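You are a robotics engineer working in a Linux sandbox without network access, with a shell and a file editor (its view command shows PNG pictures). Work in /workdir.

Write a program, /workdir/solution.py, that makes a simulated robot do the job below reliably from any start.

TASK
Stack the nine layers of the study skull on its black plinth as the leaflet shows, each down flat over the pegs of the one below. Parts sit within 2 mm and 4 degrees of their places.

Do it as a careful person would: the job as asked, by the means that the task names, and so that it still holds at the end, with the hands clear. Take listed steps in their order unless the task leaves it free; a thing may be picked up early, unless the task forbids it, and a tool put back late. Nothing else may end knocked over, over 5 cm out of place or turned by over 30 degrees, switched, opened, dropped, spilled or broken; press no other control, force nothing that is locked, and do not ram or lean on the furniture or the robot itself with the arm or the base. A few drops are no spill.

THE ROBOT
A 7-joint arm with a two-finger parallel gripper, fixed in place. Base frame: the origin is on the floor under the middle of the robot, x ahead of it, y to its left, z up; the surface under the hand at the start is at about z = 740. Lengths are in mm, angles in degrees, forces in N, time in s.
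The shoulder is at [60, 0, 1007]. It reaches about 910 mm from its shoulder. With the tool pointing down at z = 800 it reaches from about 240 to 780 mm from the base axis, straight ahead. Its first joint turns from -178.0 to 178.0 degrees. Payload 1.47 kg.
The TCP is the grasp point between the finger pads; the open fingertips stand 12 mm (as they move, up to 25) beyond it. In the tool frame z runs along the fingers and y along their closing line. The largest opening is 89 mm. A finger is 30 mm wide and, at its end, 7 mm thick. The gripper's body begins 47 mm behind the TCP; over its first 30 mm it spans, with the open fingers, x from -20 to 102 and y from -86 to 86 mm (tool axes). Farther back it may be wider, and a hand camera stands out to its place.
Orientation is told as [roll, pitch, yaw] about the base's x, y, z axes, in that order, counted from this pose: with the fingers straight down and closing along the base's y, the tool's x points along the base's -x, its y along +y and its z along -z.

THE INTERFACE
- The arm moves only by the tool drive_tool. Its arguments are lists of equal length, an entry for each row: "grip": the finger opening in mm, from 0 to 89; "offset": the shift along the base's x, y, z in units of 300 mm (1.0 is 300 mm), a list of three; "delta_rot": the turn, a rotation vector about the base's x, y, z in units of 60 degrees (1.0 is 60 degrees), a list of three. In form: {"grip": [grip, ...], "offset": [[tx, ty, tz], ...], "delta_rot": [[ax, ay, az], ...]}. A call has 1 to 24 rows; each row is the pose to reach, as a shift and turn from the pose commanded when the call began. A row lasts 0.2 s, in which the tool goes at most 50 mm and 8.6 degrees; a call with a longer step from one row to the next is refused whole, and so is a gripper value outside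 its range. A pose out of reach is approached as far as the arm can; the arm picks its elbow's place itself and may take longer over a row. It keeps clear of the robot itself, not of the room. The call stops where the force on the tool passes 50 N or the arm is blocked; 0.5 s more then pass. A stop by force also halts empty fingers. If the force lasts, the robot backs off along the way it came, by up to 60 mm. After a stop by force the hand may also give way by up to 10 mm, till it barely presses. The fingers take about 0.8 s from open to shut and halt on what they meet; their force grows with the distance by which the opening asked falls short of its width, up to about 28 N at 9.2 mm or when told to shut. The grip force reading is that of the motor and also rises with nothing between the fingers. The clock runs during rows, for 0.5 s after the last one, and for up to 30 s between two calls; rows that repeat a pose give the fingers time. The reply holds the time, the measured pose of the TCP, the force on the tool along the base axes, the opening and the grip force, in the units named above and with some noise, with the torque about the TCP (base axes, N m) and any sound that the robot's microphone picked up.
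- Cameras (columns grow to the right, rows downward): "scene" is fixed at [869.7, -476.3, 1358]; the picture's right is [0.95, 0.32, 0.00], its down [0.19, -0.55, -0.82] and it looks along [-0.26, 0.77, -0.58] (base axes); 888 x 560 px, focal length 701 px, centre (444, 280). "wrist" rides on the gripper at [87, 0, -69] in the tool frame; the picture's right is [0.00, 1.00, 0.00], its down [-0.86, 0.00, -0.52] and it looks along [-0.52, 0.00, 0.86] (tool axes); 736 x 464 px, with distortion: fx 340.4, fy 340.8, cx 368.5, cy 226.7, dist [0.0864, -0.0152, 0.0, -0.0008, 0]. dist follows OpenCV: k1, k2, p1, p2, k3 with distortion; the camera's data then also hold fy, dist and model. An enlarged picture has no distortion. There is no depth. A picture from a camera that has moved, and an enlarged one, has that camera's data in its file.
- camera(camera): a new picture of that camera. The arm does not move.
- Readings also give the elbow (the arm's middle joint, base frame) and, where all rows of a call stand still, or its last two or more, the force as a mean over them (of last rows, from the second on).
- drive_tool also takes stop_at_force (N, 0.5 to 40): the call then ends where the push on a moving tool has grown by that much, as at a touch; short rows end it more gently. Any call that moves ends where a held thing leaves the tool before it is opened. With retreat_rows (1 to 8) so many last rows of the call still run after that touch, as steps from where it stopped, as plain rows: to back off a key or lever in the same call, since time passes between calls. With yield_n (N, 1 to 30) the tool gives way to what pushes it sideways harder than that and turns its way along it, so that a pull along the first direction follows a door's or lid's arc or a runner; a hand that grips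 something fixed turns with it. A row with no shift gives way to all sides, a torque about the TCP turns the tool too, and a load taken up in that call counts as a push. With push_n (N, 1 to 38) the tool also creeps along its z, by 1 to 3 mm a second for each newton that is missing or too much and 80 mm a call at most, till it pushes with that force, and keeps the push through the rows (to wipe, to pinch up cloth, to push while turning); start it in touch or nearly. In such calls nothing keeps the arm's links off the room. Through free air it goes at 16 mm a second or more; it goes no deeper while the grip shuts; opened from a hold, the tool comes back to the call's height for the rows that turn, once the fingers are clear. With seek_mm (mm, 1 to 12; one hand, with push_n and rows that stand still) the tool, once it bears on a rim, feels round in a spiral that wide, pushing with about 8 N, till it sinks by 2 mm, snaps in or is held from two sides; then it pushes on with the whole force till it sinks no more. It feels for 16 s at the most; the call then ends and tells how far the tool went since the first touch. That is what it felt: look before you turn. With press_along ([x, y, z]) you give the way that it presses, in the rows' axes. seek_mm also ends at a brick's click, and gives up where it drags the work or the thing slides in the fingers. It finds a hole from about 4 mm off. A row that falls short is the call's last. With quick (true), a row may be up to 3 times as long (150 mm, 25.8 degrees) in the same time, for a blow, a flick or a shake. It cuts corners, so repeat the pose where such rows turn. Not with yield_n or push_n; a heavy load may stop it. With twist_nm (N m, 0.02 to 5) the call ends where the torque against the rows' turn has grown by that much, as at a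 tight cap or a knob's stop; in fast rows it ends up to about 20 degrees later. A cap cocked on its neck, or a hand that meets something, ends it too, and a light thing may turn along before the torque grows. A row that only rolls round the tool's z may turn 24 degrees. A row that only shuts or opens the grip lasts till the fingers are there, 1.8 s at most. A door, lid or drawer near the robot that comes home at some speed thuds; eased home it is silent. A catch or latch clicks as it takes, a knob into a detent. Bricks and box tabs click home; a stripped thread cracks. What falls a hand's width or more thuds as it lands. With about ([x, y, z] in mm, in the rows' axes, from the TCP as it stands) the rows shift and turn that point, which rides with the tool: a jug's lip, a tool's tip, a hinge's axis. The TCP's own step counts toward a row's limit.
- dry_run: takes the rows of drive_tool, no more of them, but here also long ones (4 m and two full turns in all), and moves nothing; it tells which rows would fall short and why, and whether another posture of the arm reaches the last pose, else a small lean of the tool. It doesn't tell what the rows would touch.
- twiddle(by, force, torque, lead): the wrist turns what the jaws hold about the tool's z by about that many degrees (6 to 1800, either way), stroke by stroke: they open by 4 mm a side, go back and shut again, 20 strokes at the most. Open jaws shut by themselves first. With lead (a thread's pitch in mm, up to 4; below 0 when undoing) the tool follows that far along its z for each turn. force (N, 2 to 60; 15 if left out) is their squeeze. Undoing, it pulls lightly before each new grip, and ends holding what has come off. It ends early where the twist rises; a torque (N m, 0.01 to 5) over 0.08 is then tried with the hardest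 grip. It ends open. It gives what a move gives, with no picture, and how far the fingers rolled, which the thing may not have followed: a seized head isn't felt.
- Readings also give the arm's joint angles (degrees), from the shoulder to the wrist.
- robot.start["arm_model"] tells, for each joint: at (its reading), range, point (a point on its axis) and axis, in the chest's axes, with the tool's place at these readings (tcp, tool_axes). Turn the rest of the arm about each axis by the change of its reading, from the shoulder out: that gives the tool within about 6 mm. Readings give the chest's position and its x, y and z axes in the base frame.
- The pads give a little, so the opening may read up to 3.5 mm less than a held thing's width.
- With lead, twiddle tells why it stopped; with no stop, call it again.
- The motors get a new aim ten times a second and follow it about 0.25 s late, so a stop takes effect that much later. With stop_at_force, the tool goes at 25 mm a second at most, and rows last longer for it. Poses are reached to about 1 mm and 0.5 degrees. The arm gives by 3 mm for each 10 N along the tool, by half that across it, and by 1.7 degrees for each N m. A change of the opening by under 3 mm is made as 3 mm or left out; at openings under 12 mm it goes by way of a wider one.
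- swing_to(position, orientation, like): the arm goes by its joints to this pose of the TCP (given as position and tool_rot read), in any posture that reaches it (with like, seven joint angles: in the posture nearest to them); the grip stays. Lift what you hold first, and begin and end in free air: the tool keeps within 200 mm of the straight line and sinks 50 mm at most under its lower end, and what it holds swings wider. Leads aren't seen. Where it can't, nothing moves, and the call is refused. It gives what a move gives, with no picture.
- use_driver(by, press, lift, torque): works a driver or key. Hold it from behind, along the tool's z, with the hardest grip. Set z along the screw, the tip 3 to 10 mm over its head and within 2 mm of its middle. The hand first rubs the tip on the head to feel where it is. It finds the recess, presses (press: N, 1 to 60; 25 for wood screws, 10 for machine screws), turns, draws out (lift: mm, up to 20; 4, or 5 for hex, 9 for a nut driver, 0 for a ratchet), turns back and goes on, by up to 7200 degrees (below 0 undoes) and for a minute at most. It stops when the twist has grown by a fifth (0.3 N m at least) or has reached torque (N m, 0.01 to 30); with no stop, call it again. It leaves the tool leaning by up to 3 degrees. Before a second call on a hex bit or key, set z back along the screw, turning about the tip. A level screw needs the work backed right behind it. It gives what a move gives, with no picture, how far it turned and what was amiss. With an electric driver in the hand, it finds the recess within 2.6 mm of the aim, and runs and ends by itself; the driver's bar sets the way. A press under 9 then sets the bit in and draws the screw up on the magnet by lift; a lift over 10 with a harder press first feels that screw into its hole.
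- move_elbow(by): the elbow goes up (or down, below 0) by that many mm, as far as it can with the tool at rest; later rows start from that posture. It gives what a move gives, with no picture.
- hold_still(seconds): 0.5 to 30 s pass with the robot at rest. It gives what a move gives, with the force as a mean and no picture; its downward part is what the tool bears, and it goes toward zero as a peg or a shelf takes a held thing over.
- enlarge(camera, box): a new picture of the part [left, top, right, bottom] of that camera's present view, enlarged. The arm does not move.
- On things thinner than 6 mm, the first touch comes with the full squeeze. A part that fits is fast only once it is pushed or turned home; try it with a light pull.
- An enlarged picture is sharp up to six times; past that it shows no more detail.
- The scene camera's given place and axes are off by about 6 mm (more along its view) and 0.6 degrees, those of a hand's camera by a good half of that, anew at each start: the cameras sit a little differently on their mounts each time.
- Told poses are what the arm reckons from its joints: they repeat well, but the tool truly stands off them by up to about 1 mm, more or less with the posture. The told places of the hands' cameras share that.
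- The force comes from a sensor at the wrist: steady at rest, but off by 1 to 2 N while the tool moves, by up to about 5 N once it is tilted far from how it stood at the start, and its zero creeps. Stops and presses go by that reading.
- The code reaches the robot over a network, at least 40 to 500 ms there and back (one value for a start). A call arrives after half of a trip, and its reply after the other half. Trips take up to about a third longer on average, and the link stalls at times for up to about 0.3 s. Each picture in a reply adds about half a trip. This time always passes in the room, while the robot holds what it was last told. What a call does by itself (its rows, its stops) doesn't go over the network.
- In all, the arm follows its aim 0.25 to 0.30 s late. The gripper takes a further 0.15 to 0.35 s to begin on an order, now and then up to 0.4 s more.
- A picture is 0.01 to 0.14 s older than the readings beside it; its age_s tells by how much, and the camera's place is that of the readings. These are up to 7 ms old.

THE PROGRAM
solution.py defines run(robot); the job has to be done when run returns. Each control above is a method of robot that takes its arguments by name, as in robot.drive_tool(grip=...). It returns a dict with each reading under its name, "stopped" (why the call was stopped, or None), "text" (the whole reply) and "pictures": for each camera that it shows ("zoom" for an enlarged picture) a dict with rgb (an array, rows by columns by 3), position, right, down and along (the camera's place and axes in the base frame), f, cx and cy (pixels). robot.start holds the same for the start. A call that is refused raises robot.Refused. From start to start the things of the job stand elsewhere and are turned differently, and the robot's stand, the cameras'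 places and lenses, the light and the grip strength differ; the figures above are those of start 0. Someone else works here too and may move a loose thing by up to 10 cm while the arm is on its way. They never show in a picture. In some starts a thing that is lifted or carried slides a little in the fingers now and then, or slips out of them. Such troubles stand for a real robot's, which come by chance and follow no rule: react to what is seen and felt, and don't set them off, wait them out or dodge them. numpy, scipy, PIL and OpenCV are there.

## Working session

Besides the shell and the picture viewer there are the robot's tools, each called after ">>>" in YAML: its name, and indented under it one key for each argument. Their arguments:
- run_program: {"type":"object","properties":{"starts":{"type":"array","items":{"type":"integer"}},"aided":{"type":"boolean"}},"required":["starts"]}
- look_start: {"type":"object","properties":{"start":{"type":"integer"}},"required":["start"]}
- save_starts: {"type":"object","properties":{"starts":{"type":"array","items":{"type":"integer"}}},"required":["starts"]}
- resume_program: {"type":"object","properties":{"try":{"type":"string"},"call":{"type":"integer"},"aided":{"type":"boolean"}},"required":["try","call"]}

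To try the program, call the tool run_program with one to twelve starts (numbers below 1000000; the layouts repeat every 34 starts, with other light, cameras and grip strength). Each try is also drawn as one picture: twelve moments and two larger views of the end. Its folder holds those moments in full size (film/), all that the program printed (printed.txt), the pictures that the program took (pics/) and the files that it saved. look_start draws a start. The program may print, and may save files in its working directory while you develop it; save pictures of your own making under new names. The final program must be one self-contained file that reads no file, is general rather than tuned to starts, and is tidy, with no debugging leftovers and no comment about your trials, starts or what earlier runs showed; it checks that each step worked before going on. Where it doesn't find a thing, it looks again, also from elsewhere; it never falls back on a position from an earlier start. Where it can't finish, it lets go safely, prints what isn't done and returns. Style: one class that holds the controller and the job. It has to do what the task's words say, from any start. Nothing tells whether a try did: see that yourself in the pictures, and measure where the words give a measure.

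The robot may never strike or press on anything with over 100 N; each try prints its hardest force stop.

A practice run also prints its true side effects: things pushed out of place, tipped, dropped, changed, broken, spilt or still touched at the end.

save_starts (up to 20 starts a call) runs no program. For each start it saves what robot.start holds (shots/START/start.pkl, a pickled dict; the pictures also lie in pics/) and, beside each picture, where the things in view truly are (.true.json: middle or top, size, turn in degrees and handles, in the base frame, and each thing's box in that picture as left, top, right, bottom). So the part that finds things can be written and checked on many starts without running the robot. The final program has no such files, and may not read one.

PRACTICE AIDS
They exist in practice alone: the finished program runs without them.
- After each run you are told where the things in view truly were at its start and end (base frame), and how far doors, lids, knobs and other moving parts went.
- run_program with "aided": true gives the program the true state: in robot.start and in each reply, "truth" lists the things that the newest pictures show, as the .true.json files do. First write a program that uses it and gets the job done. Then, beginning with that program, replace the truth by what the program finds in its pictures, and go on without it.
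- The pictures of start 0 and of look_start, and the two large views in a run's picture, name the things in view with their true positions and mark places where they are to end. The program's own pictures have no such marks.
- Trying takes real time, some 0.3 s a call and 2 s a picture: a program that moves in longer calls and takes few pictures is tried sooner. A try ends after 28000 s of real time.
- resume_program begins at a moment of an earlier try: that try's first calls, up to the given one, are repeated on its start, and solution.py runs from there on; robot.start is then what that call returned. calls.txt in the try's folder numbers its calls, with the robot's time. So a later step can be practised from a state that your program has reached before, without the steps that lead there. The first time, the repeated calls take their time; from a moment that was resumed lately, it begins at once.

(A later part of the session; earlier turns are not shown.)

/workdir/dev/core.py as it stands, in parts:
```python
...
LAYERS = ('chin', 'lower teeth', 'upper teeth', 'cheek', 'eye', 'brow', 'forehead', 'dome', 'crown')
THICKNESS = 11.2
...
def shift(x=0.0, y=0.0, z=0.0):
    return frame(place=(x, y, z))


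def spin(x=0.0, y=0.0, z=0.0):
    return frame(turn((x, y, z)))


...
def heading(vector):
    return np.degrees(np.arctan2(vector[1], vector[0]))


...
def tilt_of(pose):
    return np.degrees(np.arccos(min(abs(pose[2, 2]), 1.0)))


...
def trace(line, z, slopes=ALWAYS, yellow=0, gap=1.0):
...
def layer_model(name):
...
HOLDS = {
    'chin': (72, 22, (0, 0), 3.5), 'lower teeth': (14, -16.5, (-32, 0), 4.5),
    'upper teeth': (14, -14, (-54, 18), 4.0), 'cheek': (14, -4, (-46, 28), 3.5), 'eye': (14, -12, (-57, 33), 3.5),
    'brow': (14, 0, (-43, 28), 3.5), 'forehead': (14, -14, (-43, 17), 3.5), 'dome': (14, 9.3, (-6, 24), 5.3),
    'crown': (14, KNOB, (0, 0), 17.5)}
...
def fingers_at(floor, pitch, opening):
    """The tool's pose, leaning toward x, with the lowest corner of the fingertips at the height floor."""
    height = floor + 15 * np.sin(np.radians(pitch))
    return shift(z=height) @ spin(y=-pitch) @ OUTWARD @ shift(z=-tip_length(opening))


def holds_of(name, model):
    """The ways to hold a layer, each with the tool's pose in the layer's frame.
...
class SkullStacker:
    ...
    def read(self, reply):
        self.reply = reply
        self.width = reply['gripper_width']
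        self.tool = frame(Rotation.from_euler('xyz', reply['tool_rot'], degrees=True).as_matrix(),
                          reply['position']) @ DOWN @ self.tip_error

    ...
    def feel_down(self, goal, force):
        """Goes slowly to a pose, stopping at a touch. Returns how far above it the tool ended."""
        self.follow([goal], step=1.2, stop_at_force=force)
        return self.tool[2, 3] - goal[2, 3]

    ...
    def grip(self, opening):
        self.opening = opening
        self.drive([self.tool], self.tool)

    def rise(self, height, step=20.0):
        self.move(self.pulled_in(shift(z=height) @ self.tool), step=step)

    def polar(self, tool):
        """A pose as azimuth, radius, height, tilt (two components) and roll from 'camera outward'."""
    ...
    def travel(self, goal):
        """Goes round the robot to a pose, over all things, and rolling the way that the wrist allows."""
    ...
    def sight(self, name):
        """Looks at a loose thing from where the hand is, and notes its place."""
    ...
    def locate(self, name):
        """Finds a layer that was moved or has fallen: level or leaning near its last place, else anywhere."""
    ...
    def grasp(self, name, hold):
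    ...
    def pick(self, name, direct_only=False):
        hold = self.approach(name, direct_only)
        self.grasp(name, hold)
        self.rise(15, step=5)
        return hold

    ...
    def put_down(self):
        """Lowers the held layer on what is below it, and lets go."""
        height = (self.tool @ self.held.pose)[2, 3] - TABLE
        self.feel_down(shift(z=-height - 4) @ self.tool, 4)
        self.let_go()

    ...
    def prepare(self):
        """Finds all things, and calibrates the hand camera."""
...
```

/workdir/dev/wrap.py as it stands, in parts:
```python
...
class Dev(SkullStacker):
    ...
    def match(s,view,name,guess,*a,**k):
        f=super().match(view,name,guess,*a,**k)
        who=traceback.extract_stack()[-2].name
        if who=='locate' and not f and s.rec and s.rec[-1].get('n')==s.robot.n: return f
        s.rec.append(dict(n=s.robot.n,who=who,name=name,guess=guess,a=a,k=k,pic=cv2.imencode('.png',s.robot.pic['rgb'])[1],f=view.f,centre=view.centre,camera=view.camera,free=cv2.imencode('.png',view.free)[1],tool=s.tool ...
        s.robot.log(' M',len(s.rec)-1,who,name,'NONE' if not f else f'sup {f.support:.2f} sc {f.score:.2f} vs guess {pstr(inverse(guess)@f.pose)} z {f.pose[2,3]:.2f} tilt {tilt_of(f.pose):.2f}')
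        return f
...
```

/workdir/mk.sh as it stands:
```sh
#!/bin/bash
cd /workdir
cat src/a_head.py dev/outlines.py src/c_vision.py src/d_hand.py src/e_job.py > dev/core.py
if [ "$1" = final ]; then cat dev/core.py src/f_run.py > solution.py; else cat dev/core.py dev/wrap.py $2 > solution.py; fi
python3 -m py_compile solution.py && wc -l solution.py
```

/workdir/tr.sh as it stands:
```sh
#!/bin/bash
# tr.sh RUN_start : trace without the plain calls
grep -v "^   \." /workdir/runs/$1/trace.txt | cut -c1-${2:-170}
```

```bash
cd /workdir && ./tr.sh 025_start28 | sed -n '/PICK dome/,/PICK crown/p'; echo; ./tr.sh 025_start23 | sed -n '/PICK forehead/,/PICK crown/p'
```

```text
PICK dome
 M 55 sight dome sup 0.99 sc 0.90 vs guess [3.59, 4.44, -1.69][1.21, -0.21, -0.35] z 745.84 tilt 7.37
 HOLD x 9.3 pitch 0 open 18 cost 6.1 firm True direct True r/roll [419.  51.]
 feel_down left -0.73 xy [-0.47  0.38]
 M 56 measure_held dome sup 0.90 sc 0.51 vs guess [0.12, 0.17, 0.16][0.02, 0.01, -0.13] z 895.16 tilt 0.20
 M 57 sight_top forehead sup 0.98 sc 0.98 vs guess [-0.41, 0.83, 0.17][0.03, -0.07, 0.12] z 823.37 tilt 0.07
 M 58 measure_held dome sup 0.83 sc 0.47 vs guess [-0.01, 0.01, -0.05][0.1, -0.02, -0.08] z 845.18 tilt 0.34
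 feel_down left 7.94 xy [ 0.55 -0.02]
   T moved dome [535.0, 247.0, 842.0] -57.0 -> [535.0, 245.0, 842.0] -56.0 0
   T moved dome [535.0, 245.0, 842.0] -56.0 -> [535.0, 245.0, 859.0] -56.0 0
   T moved dome [535.0, 245.0, 859.0] -56.0 -> [585.0, 204.0, 784.0] -130.0 71
 M 59 match_on_pegs dome NONE
 M 60 is_seated dome NONE
 SEATED dome False [-0.01, 0.33, -0.0][-0.0, 0.0, 0.17] trim [ 0.01 -0.3   0.01]
TROUBLE
 M 61 match_on_pegs dome NONE
 M 62 is_seated dome NONE
 SEATED dome False [-0.01, 0.33, -0.0][-0.0, 0.0, 0.17] trim [ 0.01 -0.3   0.01]
LOCATE dome
 M 63 locate dome NONE
 M 64 locate dome NONE
 M 65 locate dome NONE
 M 66 locate dome sup 0.87 sc 0.87 vs guess [43.35, 9.99, 4.03][8.69, -6.82, -152.15] z 781.80 tilt 70.67
 located [580.04, 210.03, 781.8][74.26, -58.38, 130.5]
PICK dome
 M 67 sight dome sup 0.98 sc 0.73 vs guess [0.07, 0.58, 0.47][-0.0, 0.23, -0.08] z 781.77 tilt 70.47
 HOLD x 1.00961894323342 pitch 30 open 22 cost 32.5 firm True direct False r/roll [564. -51.]
 feel_down left 0.28 xy [-0.47 -0.22]
SET ASIDE
 feel_down left 12.25 xy [1.  0.3]
PICK dome
 M 68 sight dome sup 1.00 sc 0.91 vs guess [-0.26, 0.48, -0.1][0.13, -0.12, 0.39] z 748.16 tilt 0.22
 HOLD x 9.3 pitch 0 open 18 cost 6.1 firm True direct True r/roll [516. -30.]
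 feel_down left -0.04 xy [-0.25  0.11]
 M 69 measure_held dome sup 0.90 sc 0.51 vs guess [0.64, 0.33, 0.42][-0.23, 0.05, -0.06] z 894.58 tilt 0.11
 M 70 sight_top forehead sup 0.99 sc 0.99 vs guess [0.77, -0.13, -0.17][0.1, -0.07, 0.17] z 823.03 tilt 0.12
 M 71 measure_held dome sup 0.84 sc 0.48 vs guess [-0.25, -0.03, -0.23][0.19, -0.05, -0.01] z 845.61 tilt 0.24
 feel_down left 8.45 xy [-0.29 -0.31]
 M 72 match_on_pegs dome sup 0.97 sc 0.97 vs guess [0.51, 0.27, 0.0][0.0, -0.0, -0.22] z 834.40 tilt 0.00
 M 73 is_seated dome sup 0.98 sc 0.98 vs guess [0.42, 0.27, 0.26][0.02, -0.02, -0.23] z 834.66 tilt 0.03
 M 74 is_seated plinth sup 0.86 sc 0.57 vs guess [-1.64, 0.37, 0.0][0.0, -0.0, -0.16] z 756.00 tilt 0.00
 SEATED dome True [1.65, -0.4, -0.0][-0.0, 0.0, 0.16] trim [ 0.01 -0.3   0.01]
NUDGE dome
 M 75 match_on_pegs dome sup 1.00 sc 0.87 vs guess [0.64, -0.09, 0.0][0.0, -0.0, -0.25] z 834.40 tilt 0.00
 feel_down left -0.25 xy [-0.19  0.33]
 nudged by [-0.69, 0.52, 0.0][0.0, 0.0, 0.0]
 M 76 match_on_pegs dome sup 0.98 sc 0.98 vs guess [0.25, -0.15, 0.0][0.0, -0.0, -1.06] z 834.40 tilt 0.00
 M 77 is_seated dome sup 0.98 sc 0.98 vs guess [0.25, -0.13, 0.04][0.09, -0.07, -1.06] z 834.44 tilt 0.11
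 M 78 is_seated plinth sup 0.86 sc 0.58 vs guess [-0.56, -0.03, 0.0][0.0, -0.0, 0.67] z 756.00 tilt 0.00
 SEATED dome True [0.57, 0.15, -0.0][-0.0, 0.0, -0.67] trim [ 0.46 -0.18  0.01]
PICK crown

PICK forehead
 M 48 sight forehead sup 0.96 sc 0.83 vs guess [0.37, -4.31, 0.39][0.11, -0.19, -0.96] z 747.85 tilt 0.08
 HOLD x -14 pitch 0 open 24 cost 0.0 firm True direct False r/roll [598.   5.]
 feel_down left -0.08 xy [0.2  0.18]
SET ASIDE
 feel_down left 12.2 xy [-0.2 -0.1]
PICK forehead
 M 49 sight forehead sup 0.99 sc 0.84 vs guess [0.59, 0.57, -0.51][0.39, 0.21, 0.12] z 747.67 tilt 0.32
 HOLD x -14 pitch 0 open 24 cost 0.0 firm True direct True r/roll [ 604. -119.]
 feel_down left -0.23 xy [-0.16 -0.09]
 M 50 measure_held forehead sup 0.89 sc 0.50 vs guess [-0.17, 0.1, 0.29][0.1, -0.37, -0.39] z 882.63 tilt 0.55
 M 51 sight_top brow sup 0.94 sc 0.94 vs guess [0.65, 0.7, 0.25][0.16, -0.14, 0.1] z 812.25 tilt 0.22
 M 52 measure_held forehead sup 0.96 sc 0.54 vs guess [-0.2, 0.16, 0.13][-0.05, 0.14, 0.1] z 834.48 tilt 0.09
 feel_down left 14.92 xy [0.56 0.04]
   T moved brow [500.0, -130.0, 821.0] -97.0 -> [498.0, -129.0, 821.0] -97.0 0
 feel_down left 14.42 xy [-0.24  0.74]
   T moved plinth [482.0, -127.0, 751.0] -97.0 -> [478.0, -126.0, 751.0] -97.0 0
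   T moved chin [480.0, -127.0, 765.0] -97.0 -> [477.0, -126.0, 765.0] -97.0 0
   T moved lower teeth [488.0, -128.0, 776.0] -97.0 -> [485.0, -128.0, 776.0] -97.0 0
   T moved upper teeth [492.0, -129.0, 787.0] -97.0 -> [489.0, -128.0, 787.0] -97.0 0
   T moved cheek [496.0, -129.0, 799.0] -97.0 -> [493.0, -129.0, 799.0] -97.0 0
   T moved eye [499.0, -129.0, 810.0] -97.0 -> [496.0, -130.0, 810.0] -97.0 0
   T moved brow [498.0, -129.0, 821.0] -97.0 -> [495.0, -130.0, 821.0] -97.0 0
SEEK ['the tool went since the first touch: [-3.9, -1.4, -0.1]'] None
 M 53 match_on_pegs forehead sup 0.88 sc 0.88 vs guess [0.24, 0.09, -0.0][0.0, 0.0, 0.39] z 823.20 tilt 0.00
 M 54 is_seated forehead sup 0.90 sc 0.90 vs guess [0.66, 0.14, -0.91][0.28, -0.32, 0.41] z 822.29 tilt 0.43
 M 55 is_seated plinth sup 0.84 sc 0.50 vs guess [-1.0, -1.84, 0.0][0.0, -0.0, -0.72] z 756.00 tilt 0.00
 SEATED forehead True [0.98, 1.85, -0.0][-0.0, 0.0, 0.72] trim [-0.76 -0.33  0.  ]
NUDGE forehead
 M 56 match_on_pegs forehead sup 0.97 sc 0.79 vs guess [0.23, -0.08, -0.0][-0.0, 0.0, 0.4] z 823.20 tilt 0.00
 feel_down left -0.51 xy [-0.57  0.6 ]
 nudged by [-0.63, -1.35, 0.0][0.0, 0.0, 0.0]
 M 57 match_on_pegs forehead sup 0.88 sc 0.88 vs guess [0.2, -0.08, -0.0][0.0, 0.0, -0.44] z 823.20 tilt 0.00
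 M 58 is_seated forehead sup 0.89 sc 0.89 vs guess [0.55, -0.03, -0.8][0.23, -0.3, -0.42] z 822.40 tilt 0.38
 M 59 is_seated plinth sup 0.85 sc 0.54 vs guess [0.02, -0.38, 0.0][0.0, -0.0, 0.12] z 756.00 tilt 0.00
 SEATED forehead True [-0.02, 0.38, -0.0][-0.0, 0.0, -0.12] trim [-0.47 -0.78  0.  ]
PICK dome
 M 60 sight dome sup 0.99 sc 0.92 vs guess [-2.27, 0.51, -1.04][-0.88, -1.42, -0.44] z 747.62 tilt 0.20
 HOLD x 9.3 pitch 0 open 18 cost 6.1 firm True direct True r/roll [329. -29.]
   T moved dome [358.0, 159.0, 756.0] -90.0 -> [372.0, 62.0, 756.0] -96.0 0
 feel_down left -0.41 xy [0.07 0.29]
TROUBLE
PICK dome
 M 61 sight dome NONE
LOCATE dome
 M 62 locate dome sup 0.91 sc 0.91 vs guess [13.83, -97.92, 3.83][-0.2, -0.31, 174.06] z 747.83 tilt 0.24
 M 63 locate dome sup 0.91 sc 0.91 vs guess [13.84, -97.9, -8.13][-0.22, -0.34, 174.07] z 747.87 tilt 0.26
 located [371.44, 60.37, 747.87][-0.22, -0.34, 174.07]
 M 64 sight dome sup 1.00 sc 0.84 vs guess [-0.35, -0.89, 0.28][0.29, -0.07, -0.35] z 748.15 tilt 0.09
 HOLD x 3.5810745609252166 pitch 16 open 18 cost 21.9 firm True direct True r/roll [308. -18.]
 feel_down left 0.18 xy [-0.27  0.3 ]
 M 65 measure_held dome sup 0.91 sc 0.54 vs guess [-0.4, 0.12, -0.24][-0.11, -0.08, 0.16] z 894.65 tilt 0.35
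 M 66 sight_top forehead sup 0.98 sc 0.98 vs guess [4.24, -0.23, -0.35][0.05, -0.08, -0.33] z 822.85 tilt 0.09
 M 67 measure_held dome sup 0.91 sc 0.54 vs guess [0.57, -0.09, 0.0][0.12, -0.04, -0.01] z 844.37 tilt 0.26
 feel_down left 8.31 xy [1.02 0.04]
 M 68 match_on_pegs dome sup 0.92 sc 0.92 vs guess [0.92, 0.07, -0.0][0.0, 0.0, 0.1] z 834.40 tilt 0.00
 M 69 is_seated dome sup 0.90 sc 0.90 vs guess [1.06, 0.08, -0.37][0.16, -0.0, 0.13] z 834.03 tilt 0.16
 M 70 is_seated plinth sup 0.86 sc 0.56 vs guess [-1.13, 0.78, 0.0][0.0, -0.0, -0.08] z 756.00 tilt 0.00
 SEATED dome True [1.14, -0.79, -0.0][-0.0, 0.0, 0.08] trim [-0.47 -0.78  0.  ]
NUDGE dome
 M 71 match_on_pegs dome sup 0.99 sc 0.85 vs guess [0.82, -0.07, -0.0][0.0, 0.0, 0.05] z 834.40 tilt 0.00
 feel_down left -0.31 xy [-0.35  0.09]
 nudged by [0.22, 0.23, 0.0][0.0, 0.0, -0.0]
 M 72 match_on_pegs dome sup 0.94 sc 0.94 vs guess [0.17, 0.16, -0.0][-0.0, 0.0, -0.47] z 834.40 tilt 0.00
 M 73 is_seated dome sup 0.93 sc 0.93 vs guess [0.33, 0.15, -0.51][0.02, 0.2, -0.45] z 833.89 tilt 0.20
 M 74 is_seated plinth sup 0.86 sc 0.56 vs guess [-0.76, 0.56, 0.0][0.0, -0.0, 0.49] z 756.00 tilt 0.00
 SEATED dome True [0.76, -0.47, -0.0][-0.0, 0.0, -0.49] trim [-0.14 -0.54  0.09]
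PICK crown
```

```bash
cd /workdir && grep -n -A16 "M 58 measure_held" runs/025_start28/trace.txt | cut -c1-230; grep -ho "hardest at [0-9]* N" runs/*/trace.txt | sort | uniq -c; grep -l "hardest at" runs/*/trace.txt; grep -H "passed its limit" runs/*/trace.txt | cut -c1-200
```

```text
228: M 58 measure_held dome sup 0.83 sc 0.47 vs guess [-0.01, 0.01, -0.05][0.1, -0.02, -0.08] z 845.18 tilt 0.34
229-   . 172 drive 4 337.1 [527.6, 242.1, 875.3] [-0.3, 0.1, -146.1] F [-0.1, -0.2, -0.4] w 15.2 ff 27.7 q [19, 17, 9, 112, -3, 52, -4]  mean force: [0.06, -0.21, -0.34]
230-   . 173 drive 18 340.5 [527.7, 242.0, 864.2] [-0.2, 0.1, -146.2] F [-0.1, -0.2, 0.7] w 15.2 ff 28.6 q [19, 18, 9, 112, -3, 50, -4] stopped in row 14: the force on the tool changed by as much as was asked; the commanded pose n
231- feel_down left 7.94 xy [ 0.55 -0.02]
232-   . 174 drive 1 341.9 [526.8, 241.8, 864.1] [-0.3, 0.1, -146.2] F [-0.5, 0.0, 0.3] w 16.6 ff 0.1 q [19, 18, 9, 113, -3, 50, -4]  mean force: [-0.17, -0.13, 0.33]
233-   T moved dome [535.0, 247.0, 842.0] -57.0 -> [535.0, 245.0, 842.0] -56.0 0
234-   . 175 drive 6 343.7 [526.6, 241.2, 880.9] [-0.3, 0.1, -146.1] F [0.0, -0.2, -0.4] w 16.6 ff 0.1 q [19, 16, 9, 112, -3, 52, -4]  mean force: [-0.03, -0.2, -0.34]
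235-   T moved dome [535.0, 245.0, 842.0] -56.0 -> [535.0, 245.0, 859.0] -56.0 0
236-   . 176 drive 1 345.7 [527.0, 242.3, 881.0] [-0.3, 0.0, -146.1] F [0.0, -0.3, 0.2] w 88.8 ff 0.1 q [19, 16, 9, 112, -3, 53, -4]  mean force: [0.0, -0.24, -0.14]
237-   T moved dome [535.0, 245.0, 859.0] -56.0 -> [585.0, 204.0, 784.0] -130.0 71
238-   . 177 drive 8 347.9 [529.5, 241.6, 964.9] [0.2, 10.2, -146.1] F [0.0, -0.2, 0.3] w 88.8 ff 0.0 q [17, 4, 10, 115, 0, 50, -7]  mean force: [0.0, -0.13, 0.24]
239- M 59 match_on_pegs dome NONE
240- M 60 is_seated dome NONE
241- SEATED dome False [-0.01, 0.33, -0.0][-0.0, 0.0, 0.17] trim [ 0.01 -0.3   0.01]
242-TROUBLE
243-   . 179 drive 6 350.1 [529.3, 242.0, 990.1] [0.2, 10.2, -146.1] F [-0.2, -0.2, 0.1] w 88.8 ff 0.0 q [17, 3, 10, 113, 1, 54, -7]  mean force: [-0.18, -0.19, 0.14]
244-   . 180 drive 6 351.9 [529.3, 242.9, 964.7] [-0.2, 9.8, -146.6] F [0.0, -0.2, 0.1] w 88.8 ff 0.0 q [17, 5, 10, 115, 1, 51, -7]  mean force: [-0.06, -0.25, 0.15]
     48 hardest at 50 N
runs/025_start45/trace.txt
runs/025_start45/trace.txt:   . 147 drive 18 305.5 [463.7, -168.5, 840.0] [0.1, 0.2, -179.3] F [0.2, -0.4, -0.3] w 14.0 ff 28.0 q [-15, 5, -8, 134, 1, 41, -24] stopped in row 14: the force on the tool
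```

```bash
cd /workdir && cat > dev/t_hang.py <<'EOF'
import glob,re,sys
for d in sorted(glob.glob('runs/*/trace.txt')):
    L=open(d).read().split('\n'); name=''; o=[]
    C=[]
    for i,l in enumerate(L):
        if l.startswith('PICK'): name=l[5:]
        if l.startswith('NUDGE'): name=l[6:]
        m=re.match(r'   \. (\d+) drive (\d+) \S+ \[(.*?)\] \[.*?\] F \[.*?\] w (\S+) ff (\S+)',l)
        if m: C.append((name,int(m[2]),float(m[3].split(',')[2]),float(m[4]),float(m[5]),i))
    for k in range(1,len(C)-2):
        a,b,c,e=C[k-1:k+3]
        if a[4]>15 and b[1]==1 and b[4]<15 and a[3]>3 and c[2]-b[2]>10 and e[1]==1:
            hung=e[3]<79 or any('T moved '+b[0] in x and float(re.findall(r'([\d.]+)\]',x)[1])-float(re.findall(r'([\d.]+)\]',x)[0])>5 for x in L[c[5]:e[5]])
            if b[0]==sys.argv[1] or hung: o.append(f"{b[0][:5]} {a[3]}>{b[3]}"+(f' HUNG {e[3]}' if hung else ''))
    if o: print(d[5:-10],o)
EOF
python3 dev/t_hang.py dome
```

```text
017_start0 ['dome 14.7>15.9']
017_start1 ['dome 14.8>14.8 HUNG 88.8']
017_start12 ['dome 14.8>15.7']
017_start19 ['dome 14.7>16.3']
017_start21 ['dome 14.8>16.8']
017_start22 ['lower 14.9>14.9 HUNG 88.8', 'dome 14.9>16.7']
017_start24 ['dome 14.8>15.2 HUNG 88.8']
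017_start26 ['dome 14.8>15.2 HUNG 88.9']
018_start0 ['dome 14.7>15.6']
018_start1 ['dome 14.8>17.2']
018_start12 ['dome 15.1>16.8']
018_start26 ['dome 14.8>15.2 HUNG 88.9']
018_start27 ['dome 14.8>16.7']
018_start29 ['dome 14.8>14.8 HUNG 88.9']
018_start30 ['dome 14.8>15.2 HUNG 88.8']
018_start9 ['dome 14.9>15.5']
019_start1 ['dome 13.9>20.4', 'dome 14.8>16.3']
019_start10 ['dome 14.8>15.2 HUNG 88.8']
019_start15 ['dome 15.2>17.2']
019_start2 ['dome 14.8>15.7']
019_start32 ['dome 14.7>14.7 HUNG 88.3']
021_start19 ['lower 14.7>15.4 HUNG 88.3', 'dome 14.7>14.7 HUNG 89.0']
021_start26 ['lower 14.8>14.8 HUNG 88.5', 'dome 14.8>14.8 HUNG 88.9']
022_start9 ['dome 14.9>15.5']
023_start3 ['lower 14.8>14.8 HUNG 88.9']
023_start8 ['lower 15.2>15.2 HUNG 88.3']
024_start13 ['dome 14.8>16.8']
024_start4 ['dome 14.9>16.5', 'dome 14.9>14.9 HUNG 88.8']
025_start17 ['dome 14.9>14.9 HUNG 88.8']
025_start18 ['dome 14.8>14.8 HUNG 88.8']
025_start20 ['dome 6.1>11.9', 'dome 14.8>16.6']
025_start23 ['lower 15.2>15.6 HUNG 88.9', 'dome 14.1>15.2', 'dome 14.8>16.3']
025_start25 ['dome 14.8>16.8']
025_start28 ['dome 15.2>16.6 HUNG 88.8', 'dome 14.1>22.6', 'dome 14.8>15.2', 'dome 14.8>16.6']
025_start31 ['dome 15.1>15.1']
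025_start38 ['lower 14.8>15.2 HUNG 88.8', 'dome 14.8>16.6']
025_start45 ['dome 14.8>15.5']
025_start50 ['dome 15.0>16.7']
```

```bash
cd /workdir && for r in 025_start17 025_start18 021_start26 019_start10; do sed -n '/PICK dome/,/PICK crown/p' runs/$r/trace.txt | grep -A8 "feel_down left [78]" | cut -c1-190 | head -9; echo; done
```

```text
 feel_down left 7.82 xy [0.01 0.53]
   . 196 drive 1 493.3 [428.7, 247.2, 864.3] [0.0, 0.3, -34.0] F [0.4, -0.2, 0.2] w 14.9 ff 3.9 q [45, 3, -11, 131, 1, 46, -113]  mean force: [0.32, 0.18, 0.16]
   . 197 drive 6 495.4 [428.5, 247.0, 881.1] [0.1, 0.3, -34.0] F [0.0, 0.5, -0.4] w 14.9 ff 3.3 q [45, 2, -11, 130, 1, 48, -113]  mean force: [0.11, 0.42, -0.47]
   T moved dome [421.0, 253.0, 843.0] 55.0 -> [421.0, 252.0, 860.0] 55.0 0
   . 198 drive 1 497.4 [428.4, 246.9, 880.8] [0.1, 0.3, -34.0] F [0.2, 0.4, -0.2] w 88.8 ff 0.0 q [45, 2, -11, 130, 1, 48, -113]  mean force: [0.1, 0.48, -0.26]
   T moved dome [421.0, 252.0, 860.0] 55.0 -> [422.0, 253.0, 842.0] 55.0 0
   . 199 drive 22 502.7 [433.2, 244.3, 943.7] [5.3, 5.3, -168.9] F [0.0, 0.1, -0.1] w 88.8 ff 0.0 q [41, -5, -4, 127, -9, 56, 30]  
   . 200 drive 11 505.9 [434.7, 243.3, 965.0] [-0.1, 9.9, 145.7] F [0.2, 0.2, -0.1] w 88.8 ff 0.0 q [38, -6, -1, 126, -11, 58, 77]  mean force: [0.34, 0.21, 0.11]
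 M 59 match_on_pegs dome sup 1.00 sc 1.00 vs guess [-0.66, 1.01, 0.0][-0.0, -0.0, -0.22] z 834.40 tilt 0.00

 feel_down left 8.18 xy [0.25 0.3 ]
   . 173 drive 1 351.7 [406.9, 500.2, 864.0] [0.1, 0.0, -136.4] F [0.1, 0.1, 0.0] w 14.8 ff 3.8 q [55, 32, 0, 90, 0, 58, 12]  mean force: [-0.01, 0.05, 0.12]
   . 174 drive 6 353.8 [406.9, 500.4, 880.8] [0.1, 0.0, -136.4] F [-0.1, 0.1, -0.6] w 14.8 ff 3.5 q [55, 31, 0, 88, 0, 60, 12]  mean force: [-0.09, -0.03, -0.44]
   T moved dome [414.0, 506.0, 842.0] -47.0 -> [414.0, 506.0, 859.0] -47.0 0
   . 175 drive 1 355.8 [407.1, 500.5, 880.9] [0.1, 0.0, -136.4] F [-0.1, -0.2, -0.1] w 88.8 ff 0.0 q [55, 31, 0, 88, 0, 60, 12]  mean force: [-0.07, -0.13, -0.19]
   T moved dome [414.0, 506.0, 859.0] -47.0 -> [414.0, 506.0, 842.0] -47.0 0
   . 176 drive 8 358.1 [409.0, 502.8, 964.1] [-0.3, 10.1, -136.7] F [0.2, 0.6, -0.1] w 88.8 ff 0.1 q [56, 20, 0, 94, -2, 56, 14]  mean force: [0.2, 0.53, -0.04]
 M 59 match_on_pegs dome sup 0.98 sc 0.98 vs guess [0.47, 0.17, -0.0][-0.0, 0.0, -0.28] z 834.40 tilt 0.00
 M 60 is_seated dome sup 0.98 sc 0.98 vs guess [0.53, 0.17, -0.15][-0.01, -0.06, -0.28] z 834.25 tilt 0.06

 feel_down left 7.85 xy [ 0.52 -0.47]
   . 209 drive 1 430.8 [540.9, -148.0, 865.3] [0.3, 0.0, 177.9] F [0.3, 0.5, 0.8] w 14.8 ff 3.7 q [-43, 15, 27, 118, -9, 49, -8]  mean force: [0.08, 0.36, 0.87]
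   . 210 drive 6 432.7 [540.4, -147.6, 882.7] [0.4, 0.0, 177.9] F [0.1, -0.3, 0.0] w 14.8 ff 3.8 q [-43, 13, 27, 117, -8, 52, -9]  mean force: [-0.06, -0.19, 0.12]
   T moved dome [550.0, -149.0, 842.0] -93.0 -> [550.0, -149.0, 860.0] -93.0 0
   . 211 drive 1 434.4 [540.4, -147.6, 882.6] [0.4, 0.0, 177.9] F [0.1, -0.1, 0.2] w 88.9 ff 0.1 q [-43, 13, 27, 117, -8, 52, -9]  mean force: [-0.02, -0.2, 0.3]
   T moved dome [550.0, -149.0, 860.0] -93.0 -> [550.0, -149.0, 842.0] -93.0 0
   . 212 drive 8 436.8 [544.7, -149.8, 965.4] [-0.2, 10.2, 177.7] F [-0.5, 0.2, 0.7] w 88.9 ff 0.1 q [-45, 0, 27, 120, 4, 50, -18]  mean force: [-0.12, 0.03, 0.72]
 M 120 match_on_pegs dome sup 0.98 sc 0.98 vs guess [0.24, 0.12, -0.0][0.0, 0.0, -0.18] z 834.40 tilt 0.00
 M 121 is_seated dome sup 0.98 sc 0.98 vs guess [0.37, 0.14, -0.36][0.1, -0.02, -0.18] z 834.04 tilt 0.10

 feel_down left 7.97 xy [ 0.85 -0.27]
   . 224 drive 1 472.8 [591.7, -115.1, 864.7] [-0.2, 0.1, 27.7] F [0.0, -0.1, -0.1] w 15.2 ff 3.7 q [-3, 21, -10, 108, 4, 52, 137]  mean force: [0.02, -0.02, 0.07]
   . 225 drive 6 474.6 [591.8, -115.0, 882.0] [-0.2, 0.1, 27.7] F [-0.4, 0.0, -0.2] w 15.2 ff 3.3 q [-3, 19, -10, 107, 4, 54, 138]  mean force: [-0.36, -0.12, -0.3]
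   T moved dome [583.0, -119.0, 842.0] 117.0 -> [584.0, -119.0, 860.0] 117.0 0
   . 226 drive 1 476.7 [591.9, -115.0, 881.8] [-0.2, 0.1, 27.7] F [-0.1, -0.3, 0.1] w 88.8 ff 0.1 q [-3, 19, -10, 107, 4, 54, 138]  mean force: [-0.33, -0.22, -0.01]
   T moved dome [584.0, -119.0, 860.0] 117.0 -> [584.0, -118.0, 842.0] 118.0 0
   . 227 drive 22 481.7 [595.7, -112.6, 945.0] [-5.4, 5.2, 161.8] F [-0.1, 0.0, -0.1] w 88.8 ff 0.1 q [-18, 12, 5, 108, 5, 55, 2]  
   . 228 drive 11 484.6 [597.4, -111.2, 965.0] [0.0, 9.9, -153.2] F [-0.2, -0.1, 0.1] w 88.8 ff 0.1 q [-22, 10, 8, 108, 6, 55, -44]  mean force: [-0.1, -0.05, 0.14]
 M 80 is_seated dome sup 0.99 sc 0.99 vs guess [0.33, 0.45, -0.0][-0.0, -0.0, 0.39] z 834.15 tilt 0.00
```

```bash
cd /workdir && cat > dev/t_hang.py <<'EOF'
import glob,re,sys
for d in sorted(glob.glob('runs/*/trace.txt')):
    L=open(d).read().split('\n'); name=''; o=[]
    C=[]
    for i,l in enumerate(L):
        if l.startswith('PICK'): name=l[5:]
        if l.startswith('NUDGE'): name=l[6:]
        m=re.match(r'   \. (\d+) drive (\d+) (\S+) \[(.*?)\] \[.*?\] F \[.*?\] w (\S+) ff (\S+)',l)
        if m: C.append((name,int(m[2]),float(m[4].split(',')[2]),float(m[5]),float(m[6]),i,float(m[3])))
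    for k in range(1,len(C)-2):
        a,b,c,e=C[k-1:k+3]
        if a[4]>15 and b[1]==1 and b[4]<15 and a[3]>3 and c[2]-b[2]>10 and e[1]==1:
            hung=e[3]<79 or any('T moved '+b[0] in x and float(re.findall(r'([\d.]+)\]',x)[1])-float(re.findall(r'([\d.]+)\]',x)[0])>5 for x in L[c[5]:e[5]])
            pre=[x for x in C[:k] if x[4]<5 and x[3]<30][-1:]
            if b[3]<a[3]+4.5 or hung: o.append(f"{b[0][:4]} pre{pre and pre[0][3]} {a[3]}>{b[3]}({b[4]})>{c[3]}({c[4]})"+(f' HUNG' if hung else ''))
    if o: print(d[5:-10],o)
EOF
python3 dev/t_hang.py
```

```text
017_start0 ['lowe pre18.0 15.3>15.6(0.4)>15.6(0.0)', 'dome pre17.7 14.7>15.9(0.1)>15.9(0.0)']
017_start1 ['lowe pre18.0 15.1>16.8(0.0)>16.8(0.0)', 'dome pre17.6 14.8>14.8(2.7)>14.8(3.6) HUNG']
017_start12 ['lowe pre17.7 15.1>15.7(0.0)>15.7(0.1)', 'dome pre18.0 14.8>15.7(0.1)>15.7(0.1)']
017_start19 ['lowe pre18.2 14.7>16.0(0.1)>16.0(0.1)', 'dome pre18.2 14.7>16.3(0.2)>16.3(0.0)']
017_start21 ['lowe pre18.0 14.8>15.2(4.4)>18.0(0.0)', 'dome pre18.0 14.8>16.8(0.2)>16.8(0.0)']
017_start22 ['lowe pre18.4 15.1>14.9(2.8)>18.1(0.1)', 'lowe pre17.3 14.9>14.9(2.6)>14.9(3.5) HUNG', 'dome pre18.1 14.9>16.7(0.0)>16.7(0.1)']
017_start24 ['lowe pre18.5 14.5>15.5(0.1)>16.0(0.0)', 'dome pre18.0 14.8>15.2(3.2)>15.2(3.2) HUNG']
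017_start26 ['lowe pre18.3 14.8>17.2(0.1)>17.2(0.0)', 'dome pre17.9 14.8>15.2(3.4)>15.2(3.2) HUNG']
018_start0 ['lowe pre17.7 15.3>17.1(0.0)>17.1(0.0)', 'uppe pre17.7 14.1>15.9(0.0)>15.9(0.0)', 'dome pre17.7 14.7>15.6(0.0)>15.3(0.2)']
018_start1 ['lowe pre17.6 15.1>16.8(0.1)>16.8(0.0)', 'dome pre18.4 14.8>17.2(0.0)>17.2(0.0)']
018_start12 ['lowe pre18.3 15.1>17.1(0.0)>17.1(0.1)', 'dome pre18.0 15.1>16.8(0.3)>16.8(0.0)']
018_start26 ['lowe pre17.6 15.2>17.2(0.1)>17.2(0.1)', 'dome pre17.9 14.8>15.2(3.8)>15.2(3.3) HUNG']
018_start27 ['lowe pre18.0 14.8>15.1(0.0)>16.0(0.1)', 'dome pre18.4 14.8>16.7(0.0)>16.7(0.0)']
018_start29 ['lowe pre17.6 14.8>16.6(0.0)>16.6(0.0)', 'dome pre17.6 14.8>14.8(3.0)>14.8(3.2) HUNG']
018_start30 ['lowe pre18.5 15.2>17.0(0.0)>17.0(0.0)', 'dome pre17.8 14.8>15.2(3.7)>15.2(3.8) HUNG']
018_start9 ['lowe pre17.7 14.9>15.5(0.1)>15.5(0.1)', 'lowe pre18.0 15.2>16.1(0.0)>15.5(0.1)', 'dome pre17.7 14.9>15.5(0.1)>15.5(0.1)']
019_start1 ['lowe pre18.0 14.8>17.2(0.1)>17.2(0.0)', 'dome pre17.6 14.8>16.3(0.0)>16.3(0.0)']
019_start10 ['lowe pre17.6 14.4>15.6(0.1)>15.6(0.0)', 'dome pre18.0 14.8>15.2(3.7)>15.2(3.3) HUNG']
019_start12 ['lowe pre18.0 15.1>16.5(0.0)>16.5(0.1)']
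019_start15 ['lowe pre17.9 14.8>16.0(0.1)>16.0(0.0)', 'lowe pre17.9 15.2>14.8(3.0)>17.9(0.1)', 'dome pre17.9 15.2>17.2(0.1)>17.2(0.1)']
019_start2 ['lowe pre18.0 15.1>15.7(0.0)>15.7(0.1)', 'dome pre17.7 14.8>15.7(0.1)>15.7(0.0)']
019_start32 ['lowe pre17.7 14.7>17.2(0.0)>17.2(0.1)', 'dome pre17.9 14.7>14.7(3.8)>14.7(3.3) HUNG']
021_start19 ['lowe pre17.6 14.7>15.4(0.6)>14.7(1.0) HUNG', 'dome pre18.2 14.7>14.7(3.8)>14.7(3.4) HUNG']
021_start26 ['lowe pre17.9 14.8>14.8(3.2)>14.8(2.3) HUNG', 'dome pre17.9 14.8>14.8(3.7)>14.8(3.8) HUNG']
021_start9 ['lowe pre18.0 14.9>16.1(0.0)>16.1(0.0)']
022_start9 ['dome pre18.0 14.9>15.5(0.0)>15.5(0.0)']
023_start14 ['lowe pre17.6 14.8>17.2(0.1)>17.2(0.1)']
023_start19 ['lowe pre17.9 15.4>17.3(0.0)>17.3(0.0)']
023_start21 ['lowe pre17.6 15.2>17.2(0.1)>17.2(0.1)']
023_start3 ['lowe pre18.4 14.8>14.8(3.1)>14.8(3.1) HUNG']
023_start6 ['lowe pre17.7 15.2>16.1(0.1)>16.1(0.1)']
023_start8 ['lowe pre17.7 15.2>15.2(7.2)>14.8(7.3) HUNG']
024_start13 ['lowe pre17.9 14.8>15.6(0.0)>15.6(0.1)', 'uppe pre17.6 14.0>14.8(0.0)>14.8(0.0)', 'dome pre17.9 14.8>16.8(0.0)>16.8(0.1)']
024_start16 ['lowe pre18.5 15.2>16.8(0.0)>16.8(0.1)']
024_start4 ['lowe pre18.5 15.5>16.5(0.0)>16.5(0.0)', 'dome pre17.5 14.9>16.5(0.0)>16.5(0.0)', 'dome pre18.2 14.9>14.9(3.5)>14.9(3.1) HUNG']
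025_start17 ['lowe pre17.5 15.2>16.8(0.1)>16.8(0.1)', 'dome pre17.5 14.9>14.9(3.9)>14.9(3.3) HUNG']
025_start18 ['lowe pre18.1 14.8>17.2(0.1)>17.2(0.0)', 'uppe pre17.6 14.0>16.0(0.1)>16.0(0.1)', 'dome pre17.6 14.8>14.8(3.8)>14.8(3.5) HUNG']
025_start20 ['lowe pre17.6 15.1>16.6(0.0)>16.6(0.1)', 'dome pre17.6 14.8>16.6(0.1)>16.6(0.1)']
025_start23 ['lowe pre17.5 15.2>15.6(3.7)>15.2(2.5) HUNG', 'dome pre17.9 14.1>15.2(0.0)>15.2(0.0)', 'dome pre17.5 14.8>16.3(0.0)>16.3(0.0)']
025_start25 ['lowe pre17.9 15.2>17.2(0.0)>17.2(0.1)', 'dome pre17.9 14.8>16.8(0.1)>16.8(0.1)']
025_start28 ['lowe pre17.8 15.2>17.0(0.1)>17.0(0.1)', 'dome pre17.8 15.2>16.6(0.1)>16.6(0.1) HUNG', 'dome pre17.8 14.8>15.2(0.5)>14.8(0.1)', 'dome pre18.1 14.8>16.6(0.5)>16.6(0.1)']
025_start31 ['lowe pre17.7 15.1>17.7(0.1)>17.7(0.0)', 'dome pre18.0 15.1>15.1(0.0)>15.1(0.0)']
025_start38 ['lowe pre18.1 14.8>15.2(3.3)>15.2(2.7) HUNG', 'dome pre18.1 14.8>16.6(0.1)>16.6(0.1)']
025_start45 ['lowe pre17.6 15.3>17.2(0.0)>17.2(0.1)', 'dome pre18.3 14.8>15.5(0.2)>15.5(0.0)']
025_start50 ['lowe pre17.7 15.0>16.0(0.1)>16.0(0.1)', 'dome pre17.7 15.0>16.7(0.0)>16.7(0.0)']
```

```bash
cd /workdir && python3 - <<'EOF'
import sys; sys.path[:0]=['/workdir','/workdir/dev']
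from core import *
for n in LAYERS[1:8]:
    H=[h for h in holds_of(n,layer_model(n)) if h.firm]
    for p in (0,8,16,24,30):
        hs=sorted([h for h in H if abs(tilt_of(h.tool)-p)<1],key=lambda h:h.cost)[:4]
        print(n,p,[(round(h.x,1),round(heading(h.tool[:3,0])),h.opening,round(h.cost,1)) for h in hs])
EOF
cat > dev/x_rel.py <<'EOF'

def work(s):
    s.prepare(); s.pick('chin'); s.put_down()
    rng=np.random.default_rng(1); res={}
    for name in ('dome','lower teeth'):
        _,best,_,floor=HOLDS[name]
        for rep in range(7):
            for pitch,rel in ((0,'+1.6'),(0,18),(0,20),(16,18),(16,20),(24,20),(24,22)):
                try:
                    pose=s.places[name]
                    mid={'dome':9.3,'lower teeth':-17}[name]
                    depth=THICKNESS-floor; ext=min(depth/np.tan(np.radians(pitch+1e-6)),30)-depth*np.tan(np.radians(pitch))
                    hs=[]
                    for yaw in (0,180):
                        x=mid+(15*np.cos(np.radians(pitch))-ext/2)*np.cos(np.radians(yaw))
                        t=shift(x)@spin(z=yaw)@fingers_at(floor,pitch,14)
                        hs.append(SimpleNamespace(tool=t,x=x,opening=18 if rel=='+1.6' or pitch==0 else rel,width=14,firm=True,cost=0,direct=True))
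                    h=min(hs,key=lambda h:abs(s.polar(pose@h.tool)[5]))
                    s.opening=h.opening; s.travel(pose@shift(z=42)@h.tool)
                    if not s.sight(name): s.locate(name); continue
                    s.holds[name]=[]; s.grasp(name,h); w0=s.width; s.rise(8,step=5); z0=s.robot.truth[name]['centre'][2]-8
                    s.feel_down(shift(z=-16)@s.tool,6); down=s.tool
                    held,s.held=s.held,None; s.places[name]=down@held.pose
                    s.grip(w0+1.6 if rel=='+1.6' else rel); w1,f1=s.width,s.reply['finger_force']
                    s.rise(17,step=5); w2=s.width; up=s.robot.truth[name]['centre'][2]-z0
                    if up>4: s.grip(0); s.feel_down(down,4); s.grip(19); s.grip(0); s.grip(17); s.rise(17,step=5)
                    s.grip(40)
                    res.setdefault((name,pitch,rel),[]).append(f"{w0}>{w1}({f1})>{w2}"+(' HUNG' if up>4 else ''))
                except RuntimeError as e:
                    res.setdefault((name,pitch,rel),[]).append(str(e)[-22:]); s.held=None; s.grip(18); s.rise(30,step=5); s.grip(60)
    for k,v in res.items(): print(k,' | '.join(v))
    s.robot.truth={}
Dev.work=work
EOF
./mk.sh dev dev/x_rel.py
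```

```text
lower teeth 0 [(-16.5, 180, 18, np.float64(5.1)), (-16.5, 0, 18, np.float64(5.1)), (np.float64(-17.0), 0, 18, np.float64(6.5))]
lower teeth 8 [(-16.5, 180, 18, np.float64(14.7)), (-16.5, 0, 18, np.float64(14.7))]
lower teeth 16 [(np.float64(-18.4), 180, 18, np.float64(20.6)), (np.float64(-13.6), 0, 18, np.float64(20.6)), (np.float64(-22.4), 180, 18, np.float64(24.8))]
lower teeth 24 [(np.float64(-21.7), 180, 20, np.float64(25.6)), (np.float64(-10.3), 0, 20, np.float64(25.9)), (np.float64(-25.7), 180, 20, np.float64(27.7)), (np.float64(-6.3), 0, 20, np.float64(29.1))]
lower teeth 30 [(np.float64(-11.0), 0, 20, np.float64(31.6)), (np.float64(-25.0), 180, 22, np.float64(32.5)), (np.float64(-21.0), 180, 20, np.float64(32.8)), (np.float64(-7.0), 0, 22, np.float64(32.8))]
upper teeth 0 [(-14, 0, 20, np.float64(0.9)), (-14, 180, 20, np.float64(0.9)), (np.float64(-15.0), 0, 20, np.float64(1.2)), (np.float64(-13.0), 180, 20, np.float64(1.2))]
upper teeth 8 [(-14, 0, 20, 8.0), (-14, 180, 20, 8.0), (np.float64(-15.1), 0, 20, np.float64(8.3)), (np.float64(-12.9), 180, 20, np.float64(8.3))]
upper teeth 16 [(-14, 0, 20, 16.0), (-14, 180, 20, 16.0), (np.float64(-15.6), 0, 20, np.float64(16.5)), (np.float64(-12.4), 180, 20, np.float64(16.5))]
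upper teeth 24 [(-14, 0, 22, 24.0), (-14, 180, 20, 24.0), (np.float64(-12.3), 0, 22, np.float64(24.5)), (np.float64(-15.7), 180, 20, np.float64(24.5))]
upper teeth 30 [(-14, 0, 24, 30.0), (-14, 180, 20, 30.0), (np.float64(-13.0), 0, 24, np.float64(30.3)), (np.float64(-15.0), 180, 20, np.float64(30.3))]
cheek 0 [(-4, 0, 22, 0.0), (-4, 180, 22, 0.0), (np.float64(-3.0), 0, 22, np.float64(0.3)), (np.float64(-5.0), 180, 24, np.float64(0.3))]
cheek 8 [(-4, 0, 24, 8.0), (-4, 180, 22, 8.0), (np.float64(-3.1), 0, 22, np.float64(8.3)), (np.float64(-4.9), 180, 24, np.float64(8.3))]
cheek 16 [(-4, 0, 24, 16.0), (-4, 180, 22, 16.0), (np.float64(-3.6), 0, 24, np.float64(16.1)), (np.float64(-4.4), 180, 22, np.float64(16.1))]
cheek 24 [(-4, 0, 24, 24.0), (-4, 180, 22, 24.0), (np.float64(-4.3), 0, 24, np.float64(24.1)), (np.float64(-3.7), 180, 22, np.float64(24.1))]
cheek 30 [(-4, 0, 24, 30.0), (-4, 180, 22, 30.0), (np.float64(-5.0), 0, 24, np.float64(30.3)), (np.float64(-3.0), 180, 22, np.float64(30.3))]
eye 0 [(-12, 0, 24, 0.0), (-12, 180, 24, 0.0), (np.float64(-12.0), 180, 24, np.float64(0.0)), (np.float64(-14.0), 0, 24, np.float64(0.6))]
eye 8 [(-12, 0, 24, 8.0), (-12, 180, 24, 8.0), (np.float64(-11.9), 180, 24, np.float64(8.0)), (np.float64(-10.1), 0, 24, np.float64(8.6))]
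eye 16 [(-12, 0, 24, 16.0), (-12, 180, 24, 16.0), (np.float64(-11.4), 180, 24, np.float64(16.2)), (np.float64(-10.6), 0, 24, np.float64(16.4))]
eye 24 [(-12, 0, 24, 24.0), (-12, 180, 24, 24.0), (np.float64(-11.3), 0, 24, np.float64(24.2)), (np.float64(-10.7), 180, 24, np.float64(24.4))]
eye 30 [(-12, 0, 24, 30.0), (-12, 180, 24, 30.0), (np.float64(-12.0), 0, 24, np.float64(30.0)), (np.float64(-14.0), 180, 24, np.float64(30.6))]
brow 0 [(0, 0, 24, 0.0), (np.float64(0.0), 0, 24, np.float64(0.0)), (0, 180, 24, 0.0), (np.float64(-2.0), 180, 24, np.float64(0.6))]
brow 8 [(0, 0, 24, 8.0), (0, 180, 24, 8.0), (np.float64(-0.1), 0, 24, np.float64(8.0)), (np.float64(-1.9), 180, 24, np.float64(8.6))]
brow 16 [(0, 0, 24, 16.0), (0, 180, 24, 16.0), (np.float64(-0.6), 0, 24, np.float64(16.2)), (np.float64(-1.4), 180, 24, np.float64(16.4))]
brow 24 [(0, 0, 24, 24.0), (0, 180, 24, 24.0), (np.float64(-0.7), 180, 24, np.float64(24.2)), (np.float64(-1.3), 0, 24, np.float64(24.4))]
brow 30 [(0, 0, 24, 30.0), (0, 180, 24, 30.0), (np.float64(0.0), 180, 24, np.float64(30.0)), (np.float64(2.0), 0, 24, np.float64(30.6))]
forehead 0 [(-14, 0, 24, 0.0), (-14, 180, 24, 0.0), (np.float64(-14.0), 180, 24, np.float64(0.0)), (np.float64(-16.0), 0, 24, np.float64(0.6))]
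forehead 8 [(-14, 0, 24, 8.0), (-14, 180, 24, 8.0), (np.float64(-13.9), 180, 24, np.float64(8.0)), (np.float64(-12.1), 0, 24, np.float64(8.6))]
forehead 16 [(-14, 0, 24, 16.0), (-14, 180, 24, 16.0), (np.float64(-13.4), 180, 24, np.float64(16.2)), (np.float64(-12.6), 0, 24, np.float64(16.4))]
forehead 24 [(-14, 0, 24, 24.0), (-14, 180, 24, 24.0), (np.float64(-13.3), 0, 24, np.float64(24.2)), (np.float64(-12.7), 180, 24, np.float64(24.4))]
forehead 30 [(-14, 0, 24, 30.0), (-14, 180, 24, 30.0), (np.float64(-14.0), 0, 24, np.float64(30.0)), (np.float64(-16.0), 180, 24, np.float64(30.6))]
dome 0 [(9.3, 0, 18, np.float64(6.1)), (9.3, 180, 18, np.float64(6.1)), (np.float64(9.0), 0, 18, np.float64(6.8))]
dome 8 [(9.3, 180, 18, np.float64(15.5))]
dome 16 [(np.float64(12.4), 0, 18, np.float64(19.7)), (np.float64(7.6), 180, 18, np.float64(21.3)), (np.float64(3.6), 180, 18, np.float64(21.9)), (np.float64(16.4), 0, 18, np.float64(23.7))]
dome 24 [(np.float64(4.3), 180, 20, np.float64(25.5)), (np.float64(15.7), 0, 20, np.float64(25.9)), (np.float64(0.3), 180, 20, np.float64(26.7)), (np.float64(19.7), 0, 20, np.float64(27.2))]
dome 30 [(np.float64(15.0), 0, 20, np.float64(32.2)), (np.float64(1.0), 180, 22, np.float64(32.5)), (np.float64(19.0), 0, 22, np.float64(32.9)), (np.float64(5.0), 180, 20, np.float64(33.0))]
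1320 solution.py
```

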